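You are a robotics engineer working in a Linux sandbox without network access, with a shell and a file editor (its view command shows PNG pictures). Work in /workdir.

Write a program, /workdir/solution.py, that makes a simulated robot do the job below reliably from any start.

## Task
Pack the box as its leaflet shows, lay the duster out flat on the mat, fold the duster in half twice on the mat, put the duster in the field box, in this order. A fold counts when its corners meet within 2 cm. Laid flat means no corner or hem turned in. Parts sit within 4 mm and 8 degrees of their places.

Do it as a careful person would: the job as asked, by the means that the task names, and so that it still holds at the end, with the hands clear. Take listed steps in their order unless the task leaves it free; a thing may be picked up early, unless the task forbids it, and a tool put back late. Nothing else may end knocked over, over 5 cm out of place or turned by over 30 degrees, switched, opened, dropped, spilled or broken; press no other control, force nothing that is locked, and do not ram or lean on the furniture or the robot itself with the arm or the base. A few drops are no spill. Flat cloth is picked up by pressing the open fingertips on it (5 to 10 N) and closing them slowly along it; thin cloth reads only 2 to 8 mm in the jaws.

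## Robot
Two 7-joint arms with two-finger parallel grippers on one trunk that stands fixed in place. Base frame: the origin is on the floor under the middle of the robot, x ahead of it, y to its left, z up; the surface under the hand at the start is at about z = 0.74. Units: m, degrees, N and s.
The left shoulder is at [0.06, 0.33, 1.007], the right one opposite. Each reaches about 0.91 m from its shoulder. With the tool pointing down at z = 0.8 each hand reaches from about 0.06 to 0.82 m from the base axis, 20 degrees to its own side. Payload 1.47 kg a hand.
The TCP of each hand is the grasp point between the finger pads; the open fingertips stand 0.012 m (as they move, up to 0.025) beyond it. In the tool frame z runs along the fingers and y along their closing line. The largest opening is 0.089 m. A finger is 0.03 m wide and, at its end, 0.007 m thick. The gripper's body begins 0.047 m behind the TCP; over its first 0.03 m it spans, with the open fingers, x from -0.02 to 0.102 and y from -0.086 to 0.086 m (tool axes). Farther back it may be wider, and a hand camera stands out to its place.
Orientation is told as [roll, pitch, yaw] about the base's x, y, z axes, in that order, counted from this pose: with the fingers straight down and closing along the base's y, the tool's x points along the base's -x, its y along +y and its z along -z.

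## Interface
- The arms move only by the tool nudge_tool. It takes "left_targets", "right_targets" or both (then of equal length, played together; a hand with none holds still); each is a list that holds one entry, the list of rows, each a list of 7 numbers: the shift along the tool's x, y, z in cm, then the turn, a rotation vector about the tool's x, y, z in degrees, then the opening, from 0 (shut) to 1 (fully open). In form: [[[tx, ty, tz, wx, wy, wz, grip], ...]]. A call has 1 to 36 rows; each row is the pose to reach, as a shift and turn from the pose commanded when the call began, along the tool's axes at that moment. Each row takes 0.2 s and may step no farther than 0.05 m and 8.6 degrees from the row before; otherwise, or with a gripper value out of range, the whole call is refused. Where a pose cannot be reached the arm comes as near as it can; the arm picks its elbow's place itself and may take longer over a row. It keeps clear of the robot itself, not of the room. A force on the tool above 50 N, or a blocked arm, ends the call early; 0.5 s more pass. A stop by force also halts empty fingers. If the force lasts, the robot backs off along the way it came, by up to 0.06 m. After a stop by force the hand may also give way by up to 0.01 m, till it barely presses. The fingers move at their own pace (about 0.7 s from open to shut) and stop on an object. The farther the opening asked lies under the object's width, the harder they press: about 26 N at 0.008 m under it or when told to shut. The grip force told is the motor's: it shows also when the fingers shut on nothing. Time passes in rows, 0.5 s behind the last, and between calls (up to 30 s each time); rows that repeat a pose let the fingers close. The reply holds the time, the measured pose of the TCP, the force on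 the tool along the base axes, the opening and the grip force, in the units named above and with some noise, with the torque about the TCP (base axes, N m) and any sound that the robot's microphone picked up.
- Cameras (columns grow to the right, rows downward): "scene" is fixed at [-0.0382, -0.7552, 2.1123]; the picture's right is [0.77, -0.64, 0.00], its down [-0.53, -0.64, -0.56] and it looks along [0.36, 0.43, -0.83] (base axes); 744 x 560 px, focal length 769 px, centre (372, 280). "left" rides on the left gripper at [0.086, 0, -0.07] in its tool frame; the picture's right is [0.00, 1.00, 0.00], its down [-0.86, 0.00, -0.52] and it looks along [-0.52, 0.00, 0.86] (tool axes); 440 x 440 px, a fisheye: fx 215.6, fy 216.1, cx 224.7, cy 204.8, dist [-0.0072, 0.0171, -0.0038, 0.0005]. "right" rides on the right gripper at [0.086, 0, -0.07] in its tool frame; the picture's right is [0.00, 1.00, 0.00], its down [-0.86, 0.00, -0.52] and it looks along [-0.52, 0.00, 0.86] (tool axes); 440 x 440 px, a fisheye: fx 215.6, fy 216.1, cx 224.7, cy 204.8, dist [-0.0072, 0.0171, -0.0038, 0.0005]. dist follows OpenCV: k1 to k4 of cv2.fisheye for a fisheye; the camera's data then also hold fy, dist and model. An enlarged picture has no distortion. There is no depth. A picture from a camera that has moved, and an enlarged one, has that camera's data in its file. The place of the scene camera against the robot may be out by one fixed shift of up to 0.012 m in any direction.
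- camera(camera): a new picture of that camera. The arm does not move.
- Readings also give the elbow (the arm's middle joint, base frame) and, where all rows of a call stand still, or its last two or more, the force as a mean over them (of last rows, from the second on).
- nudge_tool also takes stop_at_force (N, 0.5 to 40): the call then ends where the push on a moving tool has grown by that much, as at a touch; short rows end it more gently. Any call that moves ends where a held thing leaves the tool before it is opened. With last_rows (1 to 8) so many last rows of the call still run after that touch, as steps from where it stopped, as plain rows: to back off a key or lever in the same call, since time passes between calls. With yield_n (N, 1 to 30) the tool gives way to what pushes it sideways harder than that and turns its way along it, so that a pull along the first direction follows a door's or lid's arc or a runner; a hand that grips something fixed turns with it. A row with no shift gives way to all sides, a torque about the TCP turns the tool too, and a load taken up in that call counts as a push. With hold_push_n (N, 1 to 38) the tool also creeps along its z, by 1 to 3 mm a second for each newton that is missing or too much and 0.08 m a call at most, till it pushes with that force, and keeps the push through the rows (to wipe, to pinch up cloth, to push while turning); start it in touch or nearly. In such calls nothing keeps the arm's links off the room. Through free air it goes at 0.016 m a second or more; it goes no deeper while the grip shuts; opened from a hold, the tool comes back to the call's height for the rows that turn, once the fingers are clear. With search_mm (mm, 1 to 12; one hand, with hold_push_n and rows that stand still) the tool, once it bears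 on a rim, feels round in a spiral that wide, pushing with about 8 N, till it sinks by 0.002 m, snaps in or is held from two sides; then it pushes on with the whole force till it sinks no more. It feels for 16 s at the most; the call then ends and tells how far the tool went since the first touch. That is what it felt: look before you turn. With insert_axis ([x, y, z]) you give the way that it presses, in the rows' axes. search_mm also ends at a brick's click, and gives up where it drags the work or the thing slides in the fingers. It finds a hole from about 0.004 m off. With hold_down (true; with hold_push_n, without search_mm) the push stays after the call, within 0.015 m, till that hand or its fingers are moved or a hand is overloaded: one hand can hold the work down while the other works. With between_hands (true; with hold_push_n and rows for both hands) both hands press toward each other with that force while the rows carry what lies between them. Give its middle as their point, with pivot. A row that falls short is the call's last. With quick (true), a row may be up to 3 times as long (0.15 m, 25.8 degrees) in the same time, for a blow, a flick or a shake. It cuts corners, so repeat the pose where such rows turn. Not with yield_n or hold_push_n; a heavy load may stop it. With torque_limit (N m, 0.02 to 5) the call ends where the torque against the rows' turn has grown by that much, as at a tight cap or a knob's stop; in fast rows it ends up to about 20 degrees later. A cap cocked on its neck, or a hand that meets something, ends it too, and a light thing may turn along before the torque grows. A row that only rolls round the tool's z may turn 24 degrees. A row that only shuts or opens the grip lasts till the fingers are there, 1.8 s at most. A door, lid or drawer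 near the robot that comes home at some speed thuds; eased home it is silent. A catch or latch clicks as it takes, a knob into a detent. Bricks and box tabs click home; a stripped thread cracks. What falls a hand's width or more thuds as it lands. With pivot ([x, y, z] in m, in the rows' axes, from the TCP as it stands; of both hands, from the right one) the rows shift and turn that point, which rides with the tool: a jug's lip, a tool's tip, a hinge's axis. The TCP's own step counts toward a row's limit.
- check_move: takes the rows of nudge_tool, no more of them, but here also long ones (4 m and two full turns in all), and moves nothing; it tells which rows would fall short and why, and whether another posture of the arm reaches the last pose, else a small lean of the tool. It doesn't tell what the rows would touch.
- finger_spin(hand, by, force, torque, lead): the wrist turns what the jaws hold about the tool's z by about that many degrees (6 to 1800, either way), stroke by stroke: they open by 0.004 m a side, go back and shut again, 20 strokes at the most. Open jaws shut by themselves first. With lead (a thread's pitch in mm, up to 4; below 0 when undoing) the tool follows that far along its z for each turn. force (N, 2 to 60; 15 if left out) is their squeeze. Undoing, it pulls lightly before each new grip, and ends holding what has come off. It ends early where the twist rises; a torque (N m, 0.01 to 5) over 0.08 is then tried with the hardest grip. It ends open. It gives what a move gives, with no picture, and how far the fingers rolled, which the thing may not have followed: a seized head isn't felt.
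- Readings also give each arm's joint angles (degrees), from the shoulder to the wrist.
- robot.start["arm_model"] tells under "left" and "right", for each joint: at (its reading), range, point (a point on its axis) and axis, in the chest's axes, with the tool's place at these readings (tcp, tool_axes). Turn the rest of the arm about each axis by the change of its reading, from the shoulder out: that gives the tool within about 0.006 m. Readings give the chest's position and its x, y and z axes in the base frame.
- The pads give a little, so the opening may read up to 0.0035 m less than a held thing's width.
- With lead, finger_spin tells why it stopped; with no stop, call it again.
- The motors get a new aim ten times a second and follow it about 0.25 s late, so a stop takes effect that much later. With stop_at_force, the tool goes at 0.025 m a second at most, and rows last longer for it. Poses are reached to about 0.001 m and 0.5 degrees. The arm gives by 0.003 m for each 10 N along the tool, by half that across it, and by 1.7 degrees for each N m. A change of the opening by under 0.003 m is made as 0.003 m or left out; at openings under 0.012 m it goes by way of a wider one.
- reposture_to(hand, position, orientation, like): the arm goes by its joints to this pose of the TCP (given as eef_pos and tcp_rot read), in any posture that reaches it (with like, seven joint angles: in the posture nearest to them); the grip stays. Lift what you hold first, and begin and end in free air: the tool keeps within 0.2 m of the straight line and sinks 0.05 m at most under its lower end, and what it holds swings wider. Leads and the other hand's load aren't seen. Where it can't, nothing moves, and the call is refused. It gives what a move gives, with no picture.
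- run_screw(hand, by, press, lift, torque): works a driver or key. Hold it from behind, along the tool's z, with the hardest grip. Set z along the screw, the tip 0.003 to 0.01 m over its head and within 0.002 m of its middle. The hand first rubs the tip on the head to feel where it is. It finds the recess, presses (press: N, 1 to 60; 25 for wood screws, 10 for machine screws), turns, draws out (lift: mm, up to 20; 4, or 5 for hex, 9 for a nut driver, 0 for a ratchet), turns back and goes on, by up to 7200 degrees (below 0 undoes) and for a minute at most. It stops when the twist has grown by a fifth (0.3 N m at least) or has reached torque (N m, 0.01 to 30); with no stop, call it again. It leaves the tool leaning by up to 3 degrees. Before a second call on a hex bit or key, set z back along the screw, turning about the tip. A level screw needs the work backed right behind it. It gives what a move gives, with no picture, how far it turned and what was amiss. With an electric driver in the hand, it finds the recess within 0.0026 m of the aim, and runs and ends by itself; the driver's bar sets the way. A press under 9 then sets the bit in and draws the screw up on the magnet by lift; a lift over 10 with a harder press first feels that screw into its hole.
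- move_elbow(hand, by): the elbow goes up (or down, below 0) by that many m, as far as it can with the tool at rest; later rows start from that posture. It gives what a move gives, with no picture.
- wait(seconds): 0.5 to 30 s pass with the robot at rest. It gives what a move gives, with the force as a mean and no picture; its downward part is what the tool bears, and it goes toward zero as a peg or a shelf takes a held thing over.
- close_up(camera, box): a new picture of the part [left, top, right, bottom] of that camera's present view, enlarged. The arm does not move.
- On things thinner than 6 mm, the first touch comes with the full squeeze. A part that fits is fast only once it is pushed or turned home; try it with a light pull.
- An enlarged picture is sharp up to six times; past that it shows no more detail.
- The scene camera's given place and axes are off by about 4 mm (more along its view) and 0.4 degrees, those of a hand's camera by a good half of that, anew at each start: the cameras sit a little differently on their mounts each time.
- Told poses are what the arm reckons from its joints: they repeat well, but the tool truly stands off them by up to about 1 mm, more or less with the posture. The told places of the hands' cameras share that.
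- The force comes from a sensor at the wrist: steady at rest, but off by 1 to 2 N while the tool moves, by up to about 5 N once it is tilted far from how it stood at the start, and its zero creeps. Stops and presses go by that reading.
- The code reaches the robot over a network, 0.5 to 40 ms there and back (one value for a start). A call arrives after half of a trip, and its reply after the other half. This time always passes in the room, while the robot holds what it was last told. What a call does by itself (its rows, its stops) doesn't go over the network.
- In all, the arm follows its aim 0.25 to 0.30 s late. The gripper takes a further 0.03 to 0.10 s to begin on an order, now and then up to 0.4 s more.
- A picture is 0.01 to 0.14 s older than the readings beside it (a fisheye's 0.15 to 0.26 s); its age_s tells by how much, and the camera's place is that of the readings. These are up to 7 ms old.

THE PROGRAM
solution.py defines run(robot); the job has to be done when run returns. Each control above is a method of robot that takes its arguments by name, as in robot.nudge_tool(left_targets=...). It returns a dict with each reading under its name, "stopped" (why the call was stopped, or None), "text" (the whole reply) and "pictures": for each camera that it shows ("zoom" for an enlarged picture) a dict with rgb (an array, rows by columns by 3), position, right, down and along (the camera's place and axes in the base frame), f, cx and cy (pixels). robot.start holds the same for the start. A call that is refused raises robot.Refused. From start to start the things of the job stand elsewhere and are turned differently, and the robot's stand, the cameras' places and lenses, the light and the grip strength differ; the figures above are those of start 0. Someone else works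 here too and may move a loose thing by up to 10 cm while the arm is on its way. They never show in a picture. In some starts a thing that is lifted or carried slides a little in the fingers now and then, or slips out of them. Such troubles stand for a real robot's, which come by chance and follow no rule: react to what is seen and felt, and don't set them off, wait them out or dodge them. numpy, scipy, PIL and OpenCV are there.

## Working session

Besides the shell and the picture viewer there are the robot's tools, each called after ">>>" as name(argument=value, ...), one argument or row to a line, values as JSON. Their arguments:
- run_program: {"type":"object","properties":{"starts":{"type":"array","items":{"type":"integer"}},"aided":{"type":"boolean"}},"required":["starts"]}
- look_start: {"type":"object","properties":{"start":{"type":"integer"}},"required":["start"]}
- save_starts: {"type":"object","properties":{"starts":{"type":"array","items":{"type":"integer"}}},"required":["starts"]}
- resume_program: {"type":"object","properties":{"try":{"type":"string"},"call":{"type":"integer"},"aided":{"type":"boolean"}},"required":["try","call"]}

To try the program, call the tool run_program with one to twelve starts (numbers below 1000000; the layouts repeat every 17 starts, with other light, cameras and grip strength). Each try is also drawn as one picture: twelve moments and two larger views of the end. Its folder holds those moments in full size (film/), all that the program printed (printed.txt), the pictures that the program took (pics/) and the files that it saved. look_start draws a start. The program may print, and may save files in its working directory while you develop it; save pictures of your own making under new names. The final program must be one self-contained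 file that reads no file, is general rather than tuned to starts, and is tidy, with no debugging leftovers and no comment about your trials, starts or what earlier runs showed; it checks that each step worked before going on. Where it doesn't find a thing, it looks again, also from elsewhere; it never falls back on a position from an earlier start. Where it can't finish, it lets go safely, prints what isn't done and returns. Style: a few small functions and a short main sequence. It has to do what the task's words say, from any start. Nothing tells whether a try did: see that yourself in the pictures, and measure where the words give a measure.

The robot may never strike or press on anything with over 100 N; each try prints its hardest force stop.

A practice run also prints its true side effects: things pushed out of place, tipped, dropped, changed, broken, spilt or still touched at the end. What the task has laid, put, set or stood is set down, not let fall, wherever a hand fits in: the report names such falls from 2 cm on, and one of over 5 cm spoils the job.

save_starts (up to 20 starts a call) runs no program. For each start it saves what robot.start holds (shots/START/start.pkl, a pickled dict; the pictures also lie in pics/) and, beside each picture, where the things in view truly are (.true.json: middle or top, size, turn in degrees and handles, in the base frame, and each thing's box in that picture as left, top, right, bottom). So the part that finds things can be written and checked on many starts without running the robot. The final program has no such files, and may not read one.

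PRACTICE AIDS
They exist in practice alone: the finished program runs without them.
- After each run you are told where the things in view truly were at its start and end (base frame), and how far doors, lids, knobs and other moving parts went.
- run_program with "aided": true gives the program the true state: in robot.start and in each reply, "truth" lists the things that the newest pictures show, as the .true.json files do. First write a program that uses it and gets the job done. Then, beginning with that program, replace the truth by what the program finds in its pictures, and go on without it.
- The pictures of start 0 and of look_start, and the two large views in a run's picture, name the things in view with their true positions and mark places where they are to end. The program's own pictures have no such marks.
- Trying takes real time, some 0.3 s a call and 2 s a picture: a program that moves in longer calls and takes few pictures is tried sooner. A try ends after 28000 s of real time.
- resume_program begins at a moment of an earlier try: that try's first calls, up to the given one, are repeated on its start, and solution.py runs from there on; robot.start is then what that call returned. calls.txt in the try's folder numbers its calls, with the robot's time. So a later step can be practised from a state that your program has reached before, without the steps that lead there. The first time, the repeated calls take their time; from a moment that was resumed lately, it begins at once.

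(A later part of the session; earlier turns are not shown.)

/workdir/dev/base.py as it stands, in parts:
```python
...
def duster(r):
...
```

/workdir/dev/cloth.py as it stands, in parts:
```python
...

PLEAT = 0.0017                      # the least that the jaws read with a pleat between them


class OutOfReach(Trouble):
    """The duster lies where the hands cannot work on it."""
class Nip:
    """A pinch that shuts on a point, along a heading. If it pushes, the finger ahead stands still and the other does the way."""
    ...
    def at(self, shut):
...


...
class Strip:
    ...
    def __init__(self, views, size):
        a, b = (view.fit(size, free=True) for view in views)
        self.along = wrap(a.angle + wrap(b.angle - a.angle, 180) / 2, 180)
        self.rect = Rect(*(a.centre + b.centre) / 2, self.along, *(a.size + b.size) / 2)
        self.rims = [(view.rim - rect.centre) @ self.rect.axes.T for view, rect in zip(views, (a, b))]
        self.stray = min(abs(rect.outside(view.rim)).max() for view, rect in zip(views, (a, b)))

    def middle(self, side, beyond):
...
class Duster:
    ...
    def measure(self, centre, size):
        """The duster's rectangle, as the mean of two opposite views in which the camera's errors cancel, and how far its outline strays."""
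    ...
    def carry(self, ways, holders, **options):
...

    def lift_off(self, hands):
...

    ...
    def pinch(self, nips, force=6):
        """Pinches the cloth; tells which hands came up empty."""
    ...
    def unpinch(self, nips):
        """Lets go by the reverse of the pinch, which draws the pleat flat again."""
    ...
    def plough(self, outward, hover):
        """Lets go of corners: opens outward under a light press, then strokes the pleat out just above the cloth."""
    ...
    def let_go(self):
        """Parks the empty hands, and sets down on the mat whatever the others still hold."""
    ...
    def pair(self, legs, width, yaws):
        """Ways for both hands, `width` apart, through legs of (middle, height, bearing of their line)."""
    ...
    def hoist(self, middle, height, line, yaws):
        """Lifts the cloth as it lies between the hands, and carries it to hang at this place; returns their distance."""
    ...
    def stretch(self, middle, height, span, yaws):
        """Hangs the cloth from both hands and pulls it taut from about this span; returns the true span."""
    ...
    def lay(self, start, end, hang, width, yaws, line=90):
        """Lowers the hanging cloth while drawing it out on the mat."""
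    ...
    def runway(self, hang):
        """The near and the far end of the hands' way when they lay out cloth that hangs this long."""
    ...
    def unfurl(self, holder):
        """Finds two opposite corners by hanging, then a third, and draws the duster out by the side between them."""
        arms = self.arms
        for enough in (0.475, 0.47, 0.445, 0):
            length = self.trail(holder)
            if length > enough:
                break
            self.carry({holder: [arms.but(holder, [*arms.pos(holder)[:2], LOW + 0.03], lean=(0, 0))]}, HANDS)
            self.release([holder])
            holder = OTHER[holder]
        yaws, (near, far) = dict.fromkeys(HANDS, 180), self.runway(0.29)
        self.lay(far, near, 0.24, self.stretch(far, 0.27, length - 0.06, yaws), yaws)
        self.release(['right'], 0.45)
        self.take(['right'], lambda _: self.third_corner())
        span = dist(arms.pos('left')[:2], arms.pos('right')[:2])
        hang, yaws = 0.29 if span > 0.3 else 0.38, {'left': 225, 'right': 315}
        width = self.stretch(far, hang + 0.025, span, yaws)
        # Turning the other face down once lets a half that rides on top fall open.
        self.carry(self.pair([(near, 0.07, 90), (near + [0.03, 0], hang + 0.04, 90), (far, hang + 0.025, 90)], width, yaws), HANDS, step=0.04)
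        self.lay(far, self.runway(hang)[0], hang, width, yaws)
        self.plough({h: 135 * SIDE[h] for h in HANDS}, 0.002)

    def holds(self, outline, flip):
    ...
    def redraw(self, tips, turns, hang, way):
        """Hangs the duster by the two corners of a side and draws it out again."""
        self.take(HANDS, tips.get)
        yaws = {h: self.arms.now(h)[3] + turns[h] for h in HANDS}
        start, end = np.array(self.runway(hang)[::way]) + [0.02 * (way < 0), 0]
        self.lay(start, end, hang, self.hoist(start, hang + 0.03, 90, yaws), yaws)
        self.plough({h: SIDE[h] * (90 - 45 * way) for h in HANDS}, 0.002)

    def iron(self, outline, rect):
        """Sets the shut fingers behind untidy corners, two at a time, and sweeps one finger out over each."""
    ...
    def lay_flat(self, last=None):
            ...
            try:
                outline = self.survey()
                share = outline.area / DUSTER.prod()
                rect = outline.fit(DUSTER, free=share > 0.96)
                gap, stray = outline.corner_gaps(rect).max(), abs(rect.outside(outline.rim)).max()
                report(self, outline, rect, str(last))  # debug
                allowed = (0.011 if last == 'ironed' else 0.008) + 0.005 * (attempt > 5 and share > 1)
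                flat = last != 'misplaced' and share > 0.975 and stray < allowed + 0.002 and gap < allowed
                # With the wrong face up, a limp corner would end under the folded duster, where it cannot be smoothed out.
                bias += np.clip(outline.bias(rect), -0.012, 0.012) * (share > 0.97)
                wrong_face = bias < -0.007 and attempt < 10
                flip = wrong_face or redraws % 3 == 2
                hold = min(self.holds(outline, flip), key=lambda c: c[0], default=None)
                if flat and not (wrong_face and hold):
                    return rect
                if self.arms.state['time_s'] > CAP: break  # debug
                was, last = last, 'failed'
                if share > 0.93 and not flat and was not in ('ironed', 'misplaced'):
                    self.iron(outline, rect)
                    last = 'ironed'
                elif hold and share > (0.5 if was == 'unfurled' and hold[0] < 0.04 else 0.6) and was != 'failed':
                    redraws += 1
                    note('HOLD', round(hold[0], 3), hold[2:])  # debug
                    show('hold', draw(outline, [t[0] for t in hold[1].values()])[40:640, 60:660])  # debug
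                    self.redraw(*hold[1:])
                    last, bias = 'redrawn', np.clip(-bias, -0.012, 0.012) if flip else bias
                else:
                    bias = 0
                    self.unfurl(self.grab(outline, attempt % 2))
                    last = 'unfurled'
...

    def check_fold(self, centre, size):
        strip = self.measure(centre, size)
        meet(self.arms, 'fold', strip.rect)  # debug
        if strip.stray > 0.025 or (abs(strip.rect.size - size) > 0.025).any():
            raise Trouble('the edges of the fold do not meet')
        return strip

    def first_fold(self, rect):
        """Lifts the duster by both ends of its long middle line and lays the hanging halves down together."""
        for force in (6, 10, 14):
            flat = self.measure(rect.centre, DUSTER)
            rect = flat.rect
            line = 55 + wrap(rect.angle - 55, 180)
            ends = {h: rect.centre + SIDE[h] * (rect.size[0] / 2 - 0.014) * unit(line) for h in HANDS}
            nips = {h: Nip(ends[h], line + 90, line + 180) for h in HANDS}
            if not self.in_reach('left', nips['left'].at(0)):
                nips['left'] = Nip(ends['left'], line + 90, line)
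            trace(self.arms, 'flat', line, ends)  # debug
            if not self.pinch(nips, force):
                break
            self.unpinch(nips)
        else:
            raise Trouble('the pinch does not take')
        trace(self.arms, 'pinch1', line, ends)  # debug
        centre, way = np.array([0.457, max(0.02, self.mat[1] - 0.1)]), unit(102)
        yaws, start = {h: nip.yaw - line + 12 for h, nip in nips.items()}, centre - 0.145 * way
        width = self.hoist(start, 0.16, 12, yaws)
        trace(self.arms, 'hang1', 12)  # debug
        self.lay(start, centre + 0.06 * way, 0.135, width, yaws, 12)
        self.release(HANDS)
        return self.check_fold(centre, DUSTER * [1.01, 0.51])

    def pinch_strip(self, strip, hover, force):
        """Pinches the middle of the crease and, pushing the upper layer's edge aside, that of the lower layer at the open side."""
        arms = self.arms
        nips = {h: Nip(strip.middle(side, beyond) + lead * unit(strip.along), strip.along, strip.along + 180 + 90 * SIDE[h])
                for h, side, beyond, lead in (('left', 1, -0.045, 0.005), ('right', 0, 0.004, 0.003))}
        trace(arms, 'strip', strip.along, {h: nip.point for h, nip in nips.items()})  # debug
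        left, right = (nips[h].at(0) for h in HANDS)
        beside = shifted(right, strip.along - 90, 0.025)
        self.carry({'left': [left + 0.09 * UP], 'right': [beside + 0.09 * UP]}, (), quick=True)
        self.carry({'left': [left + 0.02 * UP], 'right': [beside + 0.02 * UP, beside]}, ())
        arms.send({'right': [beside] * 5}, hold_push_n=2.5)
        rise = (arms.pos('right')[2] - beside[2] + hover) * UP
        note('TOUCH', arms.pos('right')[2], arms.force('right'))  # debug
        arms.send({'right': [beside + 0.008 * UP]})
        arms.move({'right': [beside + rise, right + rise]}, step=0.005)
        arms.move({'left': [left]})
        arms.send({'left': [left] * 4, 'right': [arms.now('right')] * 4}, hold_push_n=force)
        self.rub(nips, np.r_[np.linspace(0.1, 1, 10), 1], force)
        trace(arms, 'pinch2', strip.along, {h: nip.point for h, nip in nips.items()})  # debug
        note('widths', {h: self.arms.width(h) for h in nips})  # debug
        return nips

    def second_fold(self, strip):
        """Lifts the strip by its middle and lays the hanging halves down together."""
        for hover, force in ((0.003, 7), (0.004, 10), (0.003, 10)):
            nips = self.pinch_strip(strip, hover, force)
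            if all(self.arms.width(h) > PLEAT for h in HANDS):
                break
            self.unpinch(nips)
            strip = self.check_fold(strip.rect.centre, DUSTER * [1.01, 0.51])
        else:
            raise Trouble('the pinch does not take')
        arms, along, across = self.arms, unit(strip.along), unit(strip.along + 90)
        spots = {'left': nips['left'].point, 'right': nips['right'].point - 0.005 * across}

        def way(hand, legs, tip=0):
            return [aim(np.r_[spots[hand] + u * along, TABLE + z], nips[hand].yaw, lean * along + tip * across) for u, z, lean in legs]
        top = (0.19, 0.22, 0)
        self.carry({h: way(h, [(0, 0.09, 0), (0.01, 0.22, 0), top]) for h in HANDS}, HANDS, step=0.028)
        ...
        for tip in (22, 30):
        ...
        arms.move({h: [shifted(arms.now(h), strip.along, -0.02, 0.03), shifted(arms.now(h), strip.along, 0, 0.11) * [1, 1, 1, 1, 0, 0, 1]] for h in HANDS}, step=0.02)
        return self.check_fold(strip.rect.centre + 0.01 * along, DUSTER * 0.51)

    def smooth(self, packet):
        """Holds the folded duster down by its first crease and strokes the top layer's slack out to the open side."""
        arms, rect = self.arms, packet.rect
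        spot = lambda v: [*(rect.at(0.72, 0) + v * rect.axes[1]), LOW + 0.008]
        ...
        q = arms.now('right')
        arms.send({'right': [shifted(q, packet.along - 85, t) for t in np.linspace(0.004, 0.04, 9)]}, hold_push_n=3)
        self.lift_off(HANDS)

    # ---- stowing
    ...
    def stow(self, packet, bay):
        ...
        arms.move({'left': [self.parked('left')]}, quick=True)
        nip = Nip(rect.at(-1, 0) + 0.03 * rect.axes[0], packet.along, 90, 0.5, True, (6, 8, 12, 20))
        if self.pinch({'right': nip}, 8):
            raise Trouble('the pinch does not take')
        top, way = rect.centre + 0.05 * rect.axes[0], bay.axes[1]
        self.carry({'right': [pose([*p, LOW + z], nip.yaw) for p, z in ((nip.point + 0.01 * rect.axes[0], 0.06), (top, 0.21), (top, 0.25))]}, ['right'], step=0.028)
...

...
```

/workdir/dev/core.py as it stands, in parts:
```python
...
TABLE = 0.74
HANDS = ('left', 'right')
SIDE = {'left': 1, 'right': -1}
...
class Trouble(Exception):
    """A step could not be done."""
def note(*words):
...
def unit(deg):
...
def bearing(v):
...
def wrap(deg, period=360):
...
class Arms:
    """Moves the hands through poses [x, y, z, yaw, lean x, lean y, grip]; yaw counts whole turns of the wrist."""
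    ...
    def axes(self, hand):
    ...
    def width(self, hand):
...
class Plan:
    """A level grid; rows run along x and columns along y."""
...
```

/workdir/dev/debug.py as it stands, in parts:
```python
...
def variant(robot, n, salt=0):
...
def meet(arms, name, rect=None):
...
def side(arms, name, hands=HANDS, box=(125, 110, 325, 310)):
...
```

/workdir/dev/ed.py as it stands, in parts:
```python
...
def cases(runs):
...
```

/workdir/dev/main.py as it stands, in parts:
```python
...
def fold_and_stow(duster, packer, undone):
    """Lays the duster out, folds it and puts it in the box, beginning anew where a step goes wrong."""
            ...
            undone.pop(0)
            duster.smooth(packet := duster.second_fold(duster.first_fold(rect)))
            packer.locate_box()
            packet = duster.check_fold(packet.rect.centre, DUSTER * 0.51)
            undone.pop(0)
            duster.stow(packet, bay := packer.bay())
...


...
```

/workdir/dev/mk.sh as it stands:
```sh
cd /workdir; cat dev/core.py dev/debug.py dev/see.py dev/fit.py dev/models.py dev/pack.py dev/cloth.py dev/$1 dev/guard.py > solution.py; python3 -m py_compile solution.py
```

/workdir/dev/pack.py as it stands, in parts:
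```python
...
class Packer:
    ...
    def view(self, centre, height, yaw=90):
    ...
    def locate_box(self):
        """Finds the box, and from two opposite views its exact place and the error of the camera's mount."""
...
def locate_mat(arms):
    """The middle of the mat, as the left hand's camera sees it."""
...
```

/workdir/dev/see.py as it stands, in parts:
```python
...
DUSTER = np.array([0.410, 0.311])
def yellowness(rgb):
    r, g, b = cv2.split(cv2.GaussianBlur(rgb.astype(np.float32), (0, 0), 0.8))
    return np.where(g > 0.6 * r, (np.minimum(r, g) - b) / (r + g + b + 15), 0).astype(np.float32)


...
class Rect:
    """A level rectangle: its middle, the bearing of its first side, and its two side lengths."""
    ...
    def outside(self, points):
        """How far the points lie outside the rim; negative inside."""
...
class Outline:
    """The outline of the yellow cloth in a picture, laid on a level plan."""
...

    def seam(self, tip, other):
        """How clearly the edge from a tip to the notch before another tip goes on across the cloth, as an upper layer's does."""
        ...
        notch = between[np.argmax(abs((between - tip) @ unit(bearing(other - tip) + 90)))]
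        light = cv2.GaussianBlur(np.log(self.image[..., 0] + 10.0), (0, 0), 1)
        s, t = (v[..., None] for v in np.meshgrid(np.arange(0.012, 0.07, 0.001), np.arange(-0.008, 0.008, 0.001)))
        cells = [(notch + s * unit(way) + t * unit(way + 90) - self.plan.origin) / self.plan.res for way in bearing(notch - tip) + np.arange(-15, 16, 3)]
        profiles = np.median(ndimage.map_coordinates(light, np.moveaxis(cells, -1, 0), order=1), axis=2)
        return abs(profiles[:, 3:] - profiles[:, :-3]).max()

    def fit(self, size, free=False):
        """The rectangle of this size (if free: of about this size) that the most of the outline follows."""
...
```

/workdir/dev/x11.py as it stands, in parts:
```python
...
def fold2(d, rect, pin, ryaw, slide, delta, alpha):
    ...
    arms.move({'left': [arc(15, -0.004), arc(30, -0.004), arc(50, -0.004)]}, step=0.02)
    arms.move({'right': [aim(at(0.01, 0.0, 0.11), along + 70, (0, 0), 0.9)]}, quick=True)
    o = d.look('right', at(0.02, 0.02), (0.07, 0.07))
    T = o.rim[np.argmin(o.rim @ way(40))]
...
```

```bash
cd /workdir; cat > dev/ed2.py <<'EOF'
import sys
sys.argv+=['']*3
exec(open('/workdir/dev/ed.py').read().split("if __name__")[0])
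def setback(self, corner, along, inward):
    light = cv2.GaussianBlur(np.log(self.image[..., 0] + 10.0), (0, 0), 0.7)
    depths = np.arange(0, 0.05, 0.001)
    s, t = (v[..., None] for v in np.meshgrid(np.arange(0.015, 0.055, 0.001), depths))
    cells = [(corner + s * along + (t + slope * (s - 0.01)) * inward - self.plan.origin) / self.plan.res for slope in np.arange(-0.25, 0.26, 0.05)]
    profiles = np.percentile(ndimage.map_coordinates(light, np.moveaxis(cells, -1, 0), order=1), 60, axis=2)
    dips = (np.minimum(np.maximum(profiles[:, :-8],profiles[:, 1:-7]), np.maximum(profiles[:, 8:],profiles[:, 7:-1])) - profiles[:, 4:-4]).max(0)
    peaks = np.flatnonzero((dips == ndimage.maximum_filter1d(dips, 7)) & (dips > 0.015))
    return [(int(i+4), round(float(dips[i]),3)) for i in peaks]
for name,k,C in cases(sys.argv[1].split(',')):
    if k['name']!='measure': continue
    o=Outline(k['pic'],Plan(C[:,:2].mean(0)+[-0.08,0.06],(0.17,0.17),TABLE+0.004))
    r=o.fit(DUSTER*0.51,free=True); r=Rect(*r.centre,wrap(r.angle,180),*r.size)
    c=r.at(1,-1); A=r.axes; W=((C[:,:2]-c)@A.T*1000).round().astype(int)
    D=np.linalg.norm(C[:,None,:2]-C[:,:2],axis=2).max()
    open_side=k['pic']['position'][1]<C[0,1]+0.08
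    print(name[-2:],'open' if open_side else 'far ',f'xy {D*1000:.0f}','TO',W[3].tolist(),'v',setback(o,c,-A[0],A[1]),'u',setback(o,c,A[1],-A[0]), (r.size*1000).round())
EOF
python3 dev/ed2.py 088,089
```

```text
35 far  xy 26 TO [1, 28] v [(12, 0.041), (16, 0.043)] u [(24, 0.017)] [210. 158.]
35 open xy 26 TO [-1, 22] v [(21, 0.09)] u [(4, 0.097), (17, 0.015)] [210. 163.]
35 far  xy 23 TO [2, 24] v [(12, 0.021)] u [] [208. 161.]
35 open xy 23 TO [1, 20] v [(18, 0.047)] u [(4, 0.018)] [207. 159.]
36 far  xy 13 TO [-3, 5] v [] u [] [212. 160.]
36 open xy 13 TO [-6, 9] v [(5, 0.08)] u [] [212. 157.]
36 far  xy 17 TO [-2, -5] v [] u [] [211. 163.]
36 open xy 17 TO [-5, -3] v [] u [] [211. 159.]
41 far  xy 14 TO [-14, 3] v [] u [(5, 0.068)] [214. 164.]
41 open xy 14 TO [-16, 2] v [] u [(9, 0.074)] [213. 160.]
41 far  xy 17 TO [-13, -3] v [] u [(5, 0.065)] [213. 164.]
41 open xy 17 TO [-15, -4] v [] u [(5, 0.036)] [212. 160.]
42 far  xy 16 TO [-14, -3] v [] u [(10, 0.078)] [213. 162.]
42 open xy 16 TO [-16, -4] v [] u [(9, 0.055)] [212. 158.]
42 far  xy 18 TO [-14, -6] v [] u [(8, 0.079)] [213. 162.]
42 open xy 18 TO [-15, -6] v [] u [(8, 0.075)] [212. 159.]
43 far  xy 17 TO [-16, 4] v [] u [(9, 0.115)] [215. 164.]
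43 open xy 17 TO [-13, -3] v [(17, 0.019), (40, 0.017)] u [(7, 0.114)] [214. 160.]
43 far  xy 20 TO [-14, 3] v [(38, 0.016)] u [(5, 0.094)] [215. 167.]
43 open xy 20 TO [-10, -3] v [] u [(6, 0.089)] [214. 162.]
49 far  xy 20 TO [-3, 21] v [(13, 0.021)] u [(31, 0.017)] [215. 159.]
49 open xy 20 TO [-3, 19] v [(14, 0.069)] u [(4, 0.021), (8, 0.023), (32, 0.016)] [214. 163.]
49 far  xy 26 TO [-7, 2] v [] u [] [215. 167.]
49 open xy 26 TO [-6, 0] v [(23, 0.015)] u [] [214. 163.]
50 far  xy 21 TO [-9, 18] v [(7, 0.062)] u [(4, 0.048), (13, 0.016)] [215. 161.]
50 open xy 21 TO [-3, 18] v [(17, 0.159)] u [(12, 0.017)] [214. 163.]
50 far  xy 21 TO [-12, 3] v [] u [(16, 0.02)] [214. 167.]
50 open xy 21 TO [-7, -1] v [] u [] [213. 162.]
52 far  xy 25 TO [1, 21] v [(12, 0.02)] u [] [211. 161.]
52 open xy 25 TO [-4, 21] v [(10, 0.046), (19, 0.096)] u [] [211. 163.]
52 far  xy 23 TO [-1, 19] v [(6, 0.049)] u [(11, 0.02)] [208. 162.]
52 open xy 23 TO [-3, 18] v [(13, 0.074)] u [] [208. 165.]
53 far  xy 25 TO [-10, 22] v [(12, 0.057)] u [(4, 0.038), (12, 0.017)] [212. 163.]
53 open xy 25 TO [-6, 25] v [(17, 0.121)] u [] [211. 161.]
53 far  xy 24 TO [-11, 20] v [(9, 0.04)] u [(13, 0.023)] [210. 164.]
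53 open xy 24 TO [-7, 23] v [(16, 0.12)] u [(13, 0.021), (26, 0.019)] [210. 161.]
54 far  xy 13 TO [-9, 6] v [] u [(4, 0.016), (12, 0.016), (20, 0.017)] [213. 161.]
54 open xy 13 TO [-9, 2] v [] u [(34, 0.017)] [212. 158.]
54 far  xy 14 TO [-9, 5] v [] u [(15, 0.018)] [212. 161.]
54 open xy 14 TO [-9, 3] v [(34, 0.016)] u [] [212. 158.]
55 far  xy 24 TO [-6, 1] v [] u [(4, 0.074)] [207. 163.]
55 open xy 24 TO [-2, 5] v [(6, 0.065)] u [(4, 0.055)] [206. 161.]
55 far  xy 24 TO [-7, 1] v [] u [(4, 0.063)] [207. 164.]
55 open xy 24 TO [-1, 5] v [(6, 0.069)] u [(4, 0.051)] [206. 161.]
58 far  xy 19 TO [1, 22] v [(7, 0.066)] u [(24, 0.017)] [215. 166.]
58 open xy 19 TO [-6, 16] v [(16, 0.145)] u [(9, 0.016), (22, 0.02)] [214. 162.]
58 far  xy 17 TO [-1, 23] v [(10, 0.079)] u [(17, 0.015), (23, 0.017), (31, 0.016)] [214. 168.]
58 open xy 17 TO [-5, 15] v [(16, 0.161)] u [(10, 0.015), (29, 0.016), (34, 0.017)] [214. 163.]
59 far  xy 21 TO [-1, 20] v [(8, 0.048)] u [(9, 0.016)] [210. 160.]
59 open xy 21 TO [0, 13] v [(11, 0.095)] u [] [210. 159.]
59 far  xy 21 TO [-3, 18] v [] u [] [208. 160.]
59 open xy 21 TO [1, 12] v [(10, 0.123)] u [] [208. 159.]
60 far  xy 49 TO [-1, 34] v [(29, 0.034)] u [(4, 0.144), (21, 0.02)] [215. 170.]
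60 open xy 49 TO [-4, 39] v [(39, 0.07)] u [(5, 0.059), (16, 0.029), (21, 0.029)] [214. 174.]
60 open xy 45 TO [-5, 34] v [(31, 0.062)] u [(5, 0.093), (17, 0.025), (37, 0.017)] [211. 173.]
60 far  xy 45 TO [-2, 30] v [(24, 0.037)] u [(4, 0.069)] [212. 171.]
61 far  xy 48 TO [-20, 38] v [(21, 0.064)] u [(8, 0.065), (13, 0.071)] [214. 176.]
61 open xy 48 TO [-15, 36] v [(4, 0.052), (34, 0.1)] u [(5, 0.024)] [214. 175.]
61 far  xy 47 TO [-20, 33] v [(17, 0.057)] u [(6, 0.03)] [213. 174.]
61 open xy 47 TO [-15, 35] v [(4, 0.038), (31, 0.118)] u [(12, 0.059), (18, 0.064)] [213. 176.]
64 far  xy 16 TO [-1, 12] v [(8, 0.028)] u [] [212. 159.]
64 open xy 16 TO [-5, 15] v [(13, 0.104)] u [] [211. 158.]
64 open xy 12 TO [-5, 12] v [(10, 0.093)] u [] [211. 158.]
64 far  xy 12 TO [-2, 9] v [] u [(13, 0.017)] [211. 159.]
```

```bash
cd /workdir; for d in runs/088_start* runs/089_start*; do echo -n "${d##*/} "; grep -h "^MEASURE" $d/log.txt | sed 's/MEASURE \[[^]]*\] //' | tr '\n' '|'; echo; done | cut -c1-260; grep -h "^widths 0\|^widths {'right'" runs/089_start5[23458]/log.txt | tail -30 | tr '\n' ' '
```

```text
088_start35 [0.413 0.312] 89.8 stray 0.0043|[0.418 0.156] 12.9 stray 0.0041|[0.21 0.16] 12.7 stray 0.0037|[0.208 0.16 ] 12.4 stray 0.0064|
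088_start36 [0.409 0.309] 85.9 stray 0.006|[0.419 0.154] 12.0 stray 0.0038|[0.212 0.158] 9.6 stray 0.0048|[0.211 0.161] 6.3 stray 0.0048|
088_start39 
088_start40 [0.412 0.313] 1.2 stray 0.0058|
088_start41 [0.413 0.312] -89.3 stray 0.0074|[0.419 0.157] 12.5 stray 0.0062|[0.214 0.162] 11.2 stray 0.0041|[0.213 0.162] 10.4 stray 0.0042|
088_start42 [0.411 0.312] -88.4 stray 0.0035|[0.418 0.157] 11.9 stray 0.0044|[0.213 0.16 ] 9.1 stray 0.004|[0.212 0.16 ] 8.6 stray 0.0039|
088_start43 [0.413 0.312] -88.0 stray 0.0054|[0.417 0.156] 12.0 stray 0.0046|[0.215 0.162] 8.8 stray 0.0049|[0.214 0.165] 7.3 stray 0.0071|
088_start44 
088_start47 [0.414 0.314] 0.9 stray 0.0062|
088_start49 [0.418 0.317] 0.7 stray 0.0035|[0.421 0.159] 12.9 stray 0.0027|[0.215 0.161] 12.9 stray 0.0041|[0.214 0.165] 9.8 stray 0.0054|
088_start50 [0.416 0.316] 4.0 stray 0.0046|[0.418 0.159] 12.0 stray 0.0045|[0.215 0.162] 11.2 stray 0.0042|[0.214 0.165] 9.0 stray 0.0053|
089_start52 [0.414 0.313] 1.5 stray 0.0037|[0.417 0.157] 12.5 stray 0.0031|[0.211 0.162] 19.1 stray 0.0053|[0.208 0.163] 5.9 stray 0.0055|
089_start53 [0.412 0.313] 1.8 stray 0.0047|[0.416 0.157] 12.7 stray 0.0027|[0.211 0.162] 11.1 stray 0.0045|[0.21  0.162] 1.8 stray 0.0042|
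089_start54 [0.414 0.314] -1.5 stray 0.0024|[0.416 0.158] 12.5 stray 0.0031|[0.213 0.159] 9.1 stray 0.0035|[0.212 0.159] 10.0 stray 0.0039|
089_start55 [0.405 0.309] -89.2 stray 0.0056|[0.414 0.155] 12.4 stray 0.004|[0.207 0.162] 11.3 stray 0.0052|[0.207 0.162] 11.3 stray 0.0054|
089_start56 [0.416 0.317] -0.5 stray 0.0048|
089_start57 
089_start58 [0.417 0.315] 88.9 stray 0.0073|[0.422 0.158] 12.2 stray 0.0036|[0.215 0.164] 10.5 stray 0.0052|[0.214 0.166] -0.4 stray 0.0049|
089_start59 [0.409 0.314] -1.0 stray 0.0077|[0.416 0.158] 12.3 stray 0.0042|[0.21  0.159] 17.6 stray 0.0029|[0.208 0.16 ] 9.5 stray 0.0026|
089_start60 [0.41 0.31] 85.6 stray 0.0079|[0.416 0.158] 10.1 stray 0.0097|[0.215 0.172] 14.7 stray 0.0168|[0.212 0.172] 0.5 stray 0.0159|
089_start61 [0.412 0.314] -0.0 stray 0.0046|[0.416 0.157] 12.9 stray 0.0023|[0.214 0.176] 3.5 stray 0.0199|[0.213 0.175] -3.7 stray 0.0197|
089_start62 
089_start64 [0.414 0.312] 3.5 stray 0.0038|[0.418 0.156] 11.6 stray 0.0022|[0.212 0.158] 14.8 stray 0.0041|[0.211 0.159] 8.9 stray 0.0035|
widths {'right': 0.0032} widths {'right': 0.0029} widths {'right': 0.0104} widths 0.0099 widths {'right': 0.0092} widths {'right': 0.0027} widths {'right': 0.008} widths 0.0056 widths {'right': 0.0} widths {'right': 0.0013} widths {'right': 0.002} widths {'right': 0.0092} widths {'right': 0.0024} widths {'right': 0.0043} widths 0.0041 widths {'right': 0.0019} widths {'right': 0.0077} widths {'right': 0.0029} widths {'right': 0.0041} widths 0.0036 widths {'right': 0.0025} widths {'right': 0.0025} widths {'right': 0.0055} widths 0.0036 
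```

```bash
cd /workdir/dev; cp cloth.py cloth_089.py; cp see.py see_089.py; cp main.py main_089.py; python3 - <<'EOF'
import re
def sub(f, a, b, n=1):
    s=open(f).read(); assert s.count(a)>=1, (f,a); open(f,'w').write(s.replace(a,b) if n==0 else s.replace(a,b,n))

sub('see.py','''    def seam(self, tip, other):''','''    def light(self, points):
        """The brightness at these points, on a scale of ratios."""
        image = cv2.GaussianBlur(np.log(self.image[..., 0] + 10.0), (0, 0), 0.8)
        return ndimage.map_coordinates(image, np.moveaxis((points - self.plan.origin) / self.plan.res, -1, 0), order=1)

    def setback(self, corner, along, inward):
        """How far inside the outline the top layer's edge, a dark line, runs up to a corner."""
        s, t = (v[..., None] for v in np.meshgrid(np.arange(0.015, 0.055, 0.001), np.arange(0, 0.05, 0.001)))
        lines = np.array([corner + s * along + (t + slope * (s - 0.01)) * inward for slope in np.linspace(-0.25, 0.25, 11)])
        profiles = np.percentile(self.light(lines), 60, axis=2)
        flanks = np.maximum(profiles[:, 1:], profiles[:, :-1])
        dips = (np.minimum(flanks[:, :-7], flanks[:, 7:]) - profiles[:, 4:-4]).max(0)
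        return 0.001 * (4 + np.flatnonzero((dips == ndimage.maximum_filter1d(dips, 7)) & (dips > 0.04)).max(initial=-4))

    def seam(self, tip, other):''')
sub('see.py','''        light = cv2.GaussianBlur(np.log(self.image[..., 0] + 10.0), (0, 0), 1)
''','')
sub('see.py','''        cells = [(notch + s * unit(way) + t * unit(way + 90) - self.plan.origin) / self.plan.res for way in bearing(notch - tip) + np.arange(-15, 16, 3)]
        profiles = np.median(ndimage.map_coordinates(light, np.moveaxis(cells, -1, 0), order=1), axis=2)
''','''        lines = np.array([notch + s * unit(way) + t * unit(way + 90) for way in bearing(notch - tip) + np.arange(-15, 16, 3)])
        profiles = np.median(self.light(lines), axis=2)
''')
sub('see.py','(0, 0), 0.8)\n        return ndimage.map','(0, 0), 0.9)\n        return ndimage.map')

sub('cloth.py','''        self.rims = [(view.rim''','''        self.views = list(zip(views, (a, b)))
        self.rims = [(view.rim''')
sub('cloth.py','''for view, rect in zip(views, (a, b))]
        self.stray = min(abs(rect.outside(view.rim)).max() for view, rect in zip(views, (a, b)))
''','''for view, rect in self.views]
        self.stray = min(abs(rect.outside(view.rim)).max() for view, rect in self.views)

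    def setback(self, end=1):
        """How far the top layer falls short at the loose corners of one end: of the open long side, and of that end."""
        u, v = self.rect.axes * [[end], [1]]
        corners = [(view, max(rect.corners(), key=lambda c: c @ (u - v))) for view, rect in self.views]
        return np.max([[view.setback(c, -u, v), view.setback(c, v, -u)] for view, c in corners], 0)
''')
sub('cloth.py','''        self.lay(far, self.runway(hang)[0], hang, width, yaws)
        self.plough({h: 135 * SIDE[h] for h in HANDS}, 0.002)
''','''        self.lay(far, near, hang, width, yaws)
        # A pinched corner curls away from the face it was pinched on; with that face up, the mat presses it flat.
        yaws = {'left': 305, 'right': 225}
        self.lay(near, far, hang, self.hoist(near, hang + 0.03, 90, yaws), yaws)
        self.plough({h: 45 * SIDE[h] for h in HANDS}, 0.002)
''')
sub('cloth.py','''        width = self.stretch(far, hang + 0.025, span, yaws)
''','''        width, near = self.stretch(far, hang + 0.025, span, yaws), self.runway(hang)[0]
''')
sub('cloth.py','''        self.carry(self.pair([(near, 0.07, 90), (near + [0.03, 0], hang + 0.04, 90), (far, hang + 0.025, 90)], width, yaws), HANDS, step=0.04)
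''','''        if VARIANT[0]:  # debug
          self.carry(self.pair([(self.runway(0.29)[0], 0.07, 90), (self.runway(0.29)[0] + [0.03, 0], hang + 0.04, 90), (far, hang + 0.025, 90)], width, yaws), HANDS, step=0.04)
''')
sub('cloth.py','''+ [0.02 * (way < 0), 0]''','''+ [(way < 0) * np.interp(hang, (0.29, 0.38), (0.02, 0.04)), 0]''')
sub('cloth.py','''                # With the wrong face up, a limp corner would end under the folded duster, where it cannot be smoothed out.
''','''                # With the wrong face up, the limp corners curl up and would turn in while the duster is folded.
''')
sub('cloth.py','wrong_face = bias < -0.007','wrong_face = bias > 0.007')
sub('cloth.py','''                    self.iron(outline, rect)
                    last = 'ironed'
''','''                    last = 'ironed'
                    self.iron(outline, rect)
''')
sub('cloth.py','''    def check_fold(self, centre, size):
        strip = self.measure(centre, size)
        meet(self.arms, 'fold', strip.rect)  # debug
        if strip.stray > 0.025 or (abs(strip.rect.size - size) > 0.025).any():
            raise Trouble('the edges of the fold do not meet')
        return strip
''','''    def check_fold(self, centre, size):
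        strip = self.measure(centre, size)
        meet(self.arms, 'fold', strip.rect)  # debug
        note('SETBACK', strip.setback(), strip.setback(-1))  # debug
        if strip.stray > 0.008 or (abs(strip.rect.size - size) > 0.009).any():
            raise Trouble('the edges of the fold do not meet')
        return strip
''')
sub('cloth.py','DUSTER * [1.01, 0.51]','STRIP',0)
sub('cloth.py','DUSTER * 0.51','PACKET',0)
sub('cloth.py','''PLEAT = 0.0017                      # the least that the jaws read with a pleat between them
''','''PLEAT = 0.0017                      # the least that the jaws read with a pleat between them
STRIP = np.array([0.418, 0.157])    # the outline after one fold
PACKET = np.array([0.212, 0.16])    # and after two
''')
sub('cloth.py',"('left', 1, -0.045, 0.005)","('left', 1, -0.045, 0.0035)")
sub('cloth.py','''    def smooth(self, packet):
        """Holds the folded duster down by its first crease and strokes the top layer's slack out to the open side."""
''','''    def smooth(self, packet, force):
        """Holds the folded duster down by its first crease and strokes the top layer's slack out to the open side."""
''')
sub('cloth.py','''for t in np.linspace(0.004, 0.04, 9)]}, hold_push_n=3)
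        self.lift_off(HANDS)
''','''for t in np.linspace(0.004, 0.04, 9)]}, hold_push_n=force)
        self.lift_off(HANDS)

    def fold(self, rect):
        """Folds the flat duster twice and makes sure that its corners meet."""
        packet = self.second_fold(self.first_fold(rect))
        for force in (3, 5):
            if packet.setback()[0] > 0.0095:
                self.smooth(packet, force)
                packet = self.check_fold(packet.rect.centre, PACKET)
        if np.hypot(*packet.setback()) > 0.014:
            raise Trouble('the corners of the fold do not meet')
        return packet
''')
sub('cloth.py','''        nip = Nip(rect.at(-1, 0) + 0.03 * rect.axes[0], packet.along, 90, 0.5, True, (6, 8, 12, 20))
        if self.pinch({'right': nip}, 8):
            raise Trouble('the pinch does not take')
''','''        for depth in (0.03, 0.036, 0.033):
            nip = Nip(rect.at(-1, 0) + depth * rect.axes[0], packet.along, 90, 0.5, True, (6, 8, 12, 20))
            # A wide reading means that the outer layer has bunched up alone.
            if not self.pinch({'right': nip}, 8) and arms.width('right') < 0.009:
                break
            self.unpinch({'right': nip})
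            rect = self.check_fold(rect.centre, PACKET).rect
        else:
            raise Trouble('the pinch does not take')
''')
sub('main.py','''            duster.smooth(packet := duster.second_fold(duster.first_fold(rect)))
            packer.locate_box()
            packet = duster.check_fold(packet.rect.centre, DUSTER * 0.51)
''','''            packet = duster.fold(rect)
            packer.locate_box()
            packet = duster.check_fold(packet.rect.centre, PACKET)
''')
EOF
cat > x37.py <<'EOF'


CAP = 330
PATIENCE = 2400
VARIANT = [0]
EOF
sed -n '/^def fold_and_stow/,/^def run/p' main.py | head -n -1 >> x37.py
cat >> x37.py <<'EOF'
def run(robot):
    arms = Arms(robot)
    mat = locate_mat(arms)
    d, packer = Duster(arms, mat), Packer(arms, mat)
    VARIANT[0] = variant(robot, 2)
    note('VARIANT', VARIANT)
    try:
        fold_and_stow(d, packer, [1, 2, 3])
    except Trouble as t:
        note('TROUBLE', t)
        d.let_go()
EOF
cat x37.py | head -40; sh mk.sh x37.py; cat fake.py | head -70; cat main_t.py | head -30
```

```text
CAP = 330
PATIENCE = 2400
VARIANT = [0]
def fold_and_stow(duster, packer, undone):
    """Lays the duster out, folds it and puts it in the box, beginning anew where a step goes wrong."""
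    steps, last = undone[:], None
    while True:
        try:
            undone[:], bay = steps, None
            rect = duster.lay_flat(last)
            undone.pop(0)
            packet = duster.fold(rect)
            packer.locate_box()
            packet = duster.check_fold(packet.rect.centre, PACKET)
            undone.pop(0)
            duster.stow(packet, bay := packer.bay())
            undone.pop(0)
            return
        except Trouble as trouble:
            note('TROUBLE', trouble)  # debug
            if duster.arms.state['time_s'] > CAP: raise  # debug
            if duster.arms.state['time_s'] > PATIENCE:
                raise
            last = 'misplaced' if isinstance(trouble, OutOfReach) else None
            duster.let_go()
            if bay:
                duster.fetch(bay)


def run(robot):
    arms = Arms(robot)
    mat = locate_mat(arms)
    d, packer = Duster(arms, mat), Packer(arms, mat)
    VARIANT[0] = variant(robot, 2)
    note('VARIANT', VARIANT)
    try:
        fold_and_stow(d, packer, [1, 2, 3])
    except Trouble as t:
"""Kinematic stand-in: catches syntax/logic errors and step limits before a slow run."""
import sys, pickle, json, os, numpy as np
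from scipy.spatial.transform import Rotation as Rot
R0=np.diag([-1.,1,-1])
class Refused(Exception): pass
class Fake:
    Refused=Refused
    def __init__(s, n=15):
        s.start=pickle.load(open(f'/workdir/shots/{n}/start.pkl','rb'))
        s.start['truth']=json.load(open(f'/workdir/shots/{n}/pics/000_scene.true.json'))['things']
        s.st=dict(s.start); s.t=0; s.calls=0
    def nudge_tool(s, left_targets=None, right_targets=None, **kw):
        st=dict(s.st); k=3 if kw.get('quick') else 1; n=0
        assert not (left_targets and right_targets) or len(left_targets[0])==len(right_targets[0])
        for h,t in (('left',left_targets),('right',right_targets)):
            if t is None: continue
            rows=np.array(t[0]); assert 1<=len(rows)<=36, len(rows); n=len(rows)
            p0=np.array(st[h+'_eef_pos']); A=Rot.from_euler('xyz',st[h+'_tcp_rot'],degrees=True).as_matrix()@R0
            pp,RR=p0,A; q=list(st[h+'_joint angles']); sg=1 if h=='left' else -1
            sh=np.array([0.06,0.33*sg,1.007])
            for r in rows:
                p=p0+A@r[:3]/100; R=A@Rot.from_rotvec(r[3:6],degrees=True).as_matrix()
                rv=Rot.from_matrix(RR.T@R).as_rotvec(degrees=True)
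                assert np.linalg.norm(p-pp)<=0.05*k and np.linalg.norm(rv)<=8.6*k, (np.linalg.norm(p-pp),rv)
                az=lambda p: np.degrees(np.arctan2(p[1]-sh[1],p[0]-sh[0]))
                q[6]+=sg*(-rv[2]-(az(p)-az(pp)))
                z=R[:,2]; w=p-0.247*z-sh; span=np.hypot(w@z,np.linalg.norm(w-(w@z)*z)-0.076)
                if span>0.642: print('REACH',h,p.round(3),round(span,3))
                if abs(q[6])>176: print('Q7',h,p.round(3),round(q[6]))
                assert 0<=r[6]<=1
                pp,RR=p,R
            st[h+'_eef_pos']=pp.round(4).tolist(); st[h+'_tcp_rot']=Rot.from_matrix(RR@R0).as_euler('xyz',degrees=True).round(1).tolist()
            st[h+'_gripper_width']=max(0.003,rows[-1,6]*0.0887); st[h+'_joint angles']=q
        s.t+=0.2*n+0.5; st['time_s']=round(s.t,1); s.st=st; s.calls+=1
        return st
    def render(s, cam, **kw):
        sys.path.insert(0,'/workdir/dev')
        st=dict(s.st); A=Rot.from_euler('xyz',st[cam+'_tcp_rot'],degrees=True).as_matrix()@R0 if cam!='scene' else None
        pic=dict(position=np.array([0.47,0.05,1.5]),right=np.array([0,-1.,0]),down=np.array([-1.,0,0]),along=np.array([0,0,-1.]),f=500,cx=220,cy=220)
        import cv2
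        im=np.full((440,440,3),100,np.uint8); cv2.fillPoly(im,[np.array([[90,120],[350,120],[350,320],[90,320]])],(160,130,40)); pic['rgb']=im
        return {'truth':[dict(name='duster',own_corners=[[.67,-.01,.74],[.67,-.01,.74],[.27,-.01,.74],[.27,-.01,.74]],lies_open=1,top_z=.75)],'pictures':{cam:pic,'zoom':pic},'text':'','stopped':None}
    def camera(s,camera): return s.render(camera)
    def close_up(s,camera,box): return s.render(camera)
    def wait(s,seconds): return s.st
    def move_elbow(s,hand,by): return s.st
if __name__=='__main__':
    os.makedirs('/workdir/tmp/fake',exist_ok=True); os.chdir('/workdir/tmp/fake')
    g={}; exec(compile(open('/workdir/solution.py').read(),'solution.py','exec'),g)
    f=Fake(int(sys.argv[1]) if len(sys.argv)>1 else 15); g['run'](f); print('sim',f.t,'calls',f.calls)


CAP = 330
def run(robot):
    arms = Arms(robot)
    arms.state['text']=''
    d = Duster(arms, [0.482, 0.024])
    Duster.check_fold = lambda self, c, s: (lambda st: (setattr(st, 'rect', Rect(*c, 12, *s)), setattr(st, 'along', 12), setattr(st, 'middle', lambda side, beyond: st.rect.centre + (2*side-1)*(0.078+beyond)*unit(102)), st)[-1])(self.measure(c, s))
    o = d.survey(); r = o.fit(DUSTER); print(o.bias(r), [h[0] for h in d.holds(o, True)], o.seam(r.corners()[0], r.corners()[2]))
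    p = d.second_fold(d.first_fold(Rect(0.5,0.03,90,0.41,0.311)))
    d.smooth(p)
    bay = Rect(0.3435, 0.024 - 0.445, 0, 0.195, 0.242)
    try: d.stow(p, bay)
    except Trouble as t: print(t)
    d.let_go()
    d.seen_in = lambda bay: bay.centre + np.random.randn(900, 2) * 0.02
    d.fetch(bay)
    arms.grip['right']=0; d.let_go()
    try: d.unfurl('left')
    except Trouble as t: print(t)
    Outline.tips = lambda self, **k: [(np.array([0.55, 0.1]), 180, 90), (np.array([0.55, -0.05]), 180, 90)]
    print(d.third_corner())
```

```bash
cd /workdir/dev; sed -i 's/d.smooth(p)/d.smooth(p, 3); print(p.setback(), p.setback(-1))/; s/^CAP = 330/CAP = 330; VARIANT = [1]/' main_t.py; cat >> main_t.py <<'EOF'
    Duster.trail = lambda self, h: 0.5
    Duster.third_corner = lambda self: (np.array([0.6, -0.1]), 135, 270)
    print('UNFURL'); d.unfurl('left')
EOF
sh mk.sh main_t.py && python3 fake.py | uniq | tail -30; tail -5 /workdir/tmp/fake/log.txt | cut -c1-200; sh mk.sh x37.py
```

```text
-3.1509602346768695e-06 [np.float64(0.022627645611619535), np.float64(0.022691890298794357)] 0.0
[0. 0.] [0. 0.]
the duster does not lie folded in the box
the place is out of reach
(array([0.55, 0.1 ]), 180, 270)
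UNFURL
sim 203.99999999999997 calls 100
  [1s sim 198.8] 21 rows l [0.65, 0.285, 0.769] [0.0, 0.0, -55.0] F [0.0, 0.0, 0.0] w 0.003 e [0.09, 0.31, 1.3] q7 129 | r [0.65, -0.225, 0.769] [0.0, 0.0, -135.0] F [0.0, 0.0, 0.0] w 0.003 e [0.04, -
  [1s sim 200.1] 4 rows l [0.65, 0.285, 0.765] [0.0, 0.0, -55.0] F [0.0, 0.0, 0.0] w 0.003 e [0.09, 0.31, 1.3] q7 129 | r [0.65, -0.225, 0.765] [0.0, 0.0, -135.0] F [0.0, 0.0, 0.0] w 0.003 e [0.04, -0
  [1s sim 201.8] 6 rows l [0.6625, 0.2975, 0.7642] [0.0, 0.0, -55.0] F [0.0, 0.0, 0.0] w 0.035480000000000005 e [0.09, 0.31, 1.3] q7 128 | r [0.6625, -0.2375, 0.7642] [0.0, 0.0, -135.0] F [0.0, 0.0, 0
  [1s sim 203.1] 4 rows l [0.6731, 0.3081, 0.7662] [0.0, 0.0, -55.0] F [0.0, 0.0, 0.0] w 0.035480000000000005 e [0.09, 0.31, 1.3] q7 127 | r [0.6625, -0.2375, 0.7662] [0.0, 0.0, -135.0] F [0.0, 0.0, 0
  [1s sim 204.0] 2 rows l [0.6731, 0.3081, 0.8562] [0.0, 0.0, -55.0] F [0.0, 0.0, 0.0] w 0.035480000000000005 e [0.09, 0.31, 1.3] q7 127 | r [0.6625, -0.2375, 0.8562] [0.0, 0.0, -135.0] F [0.0, 0.0, 0
```

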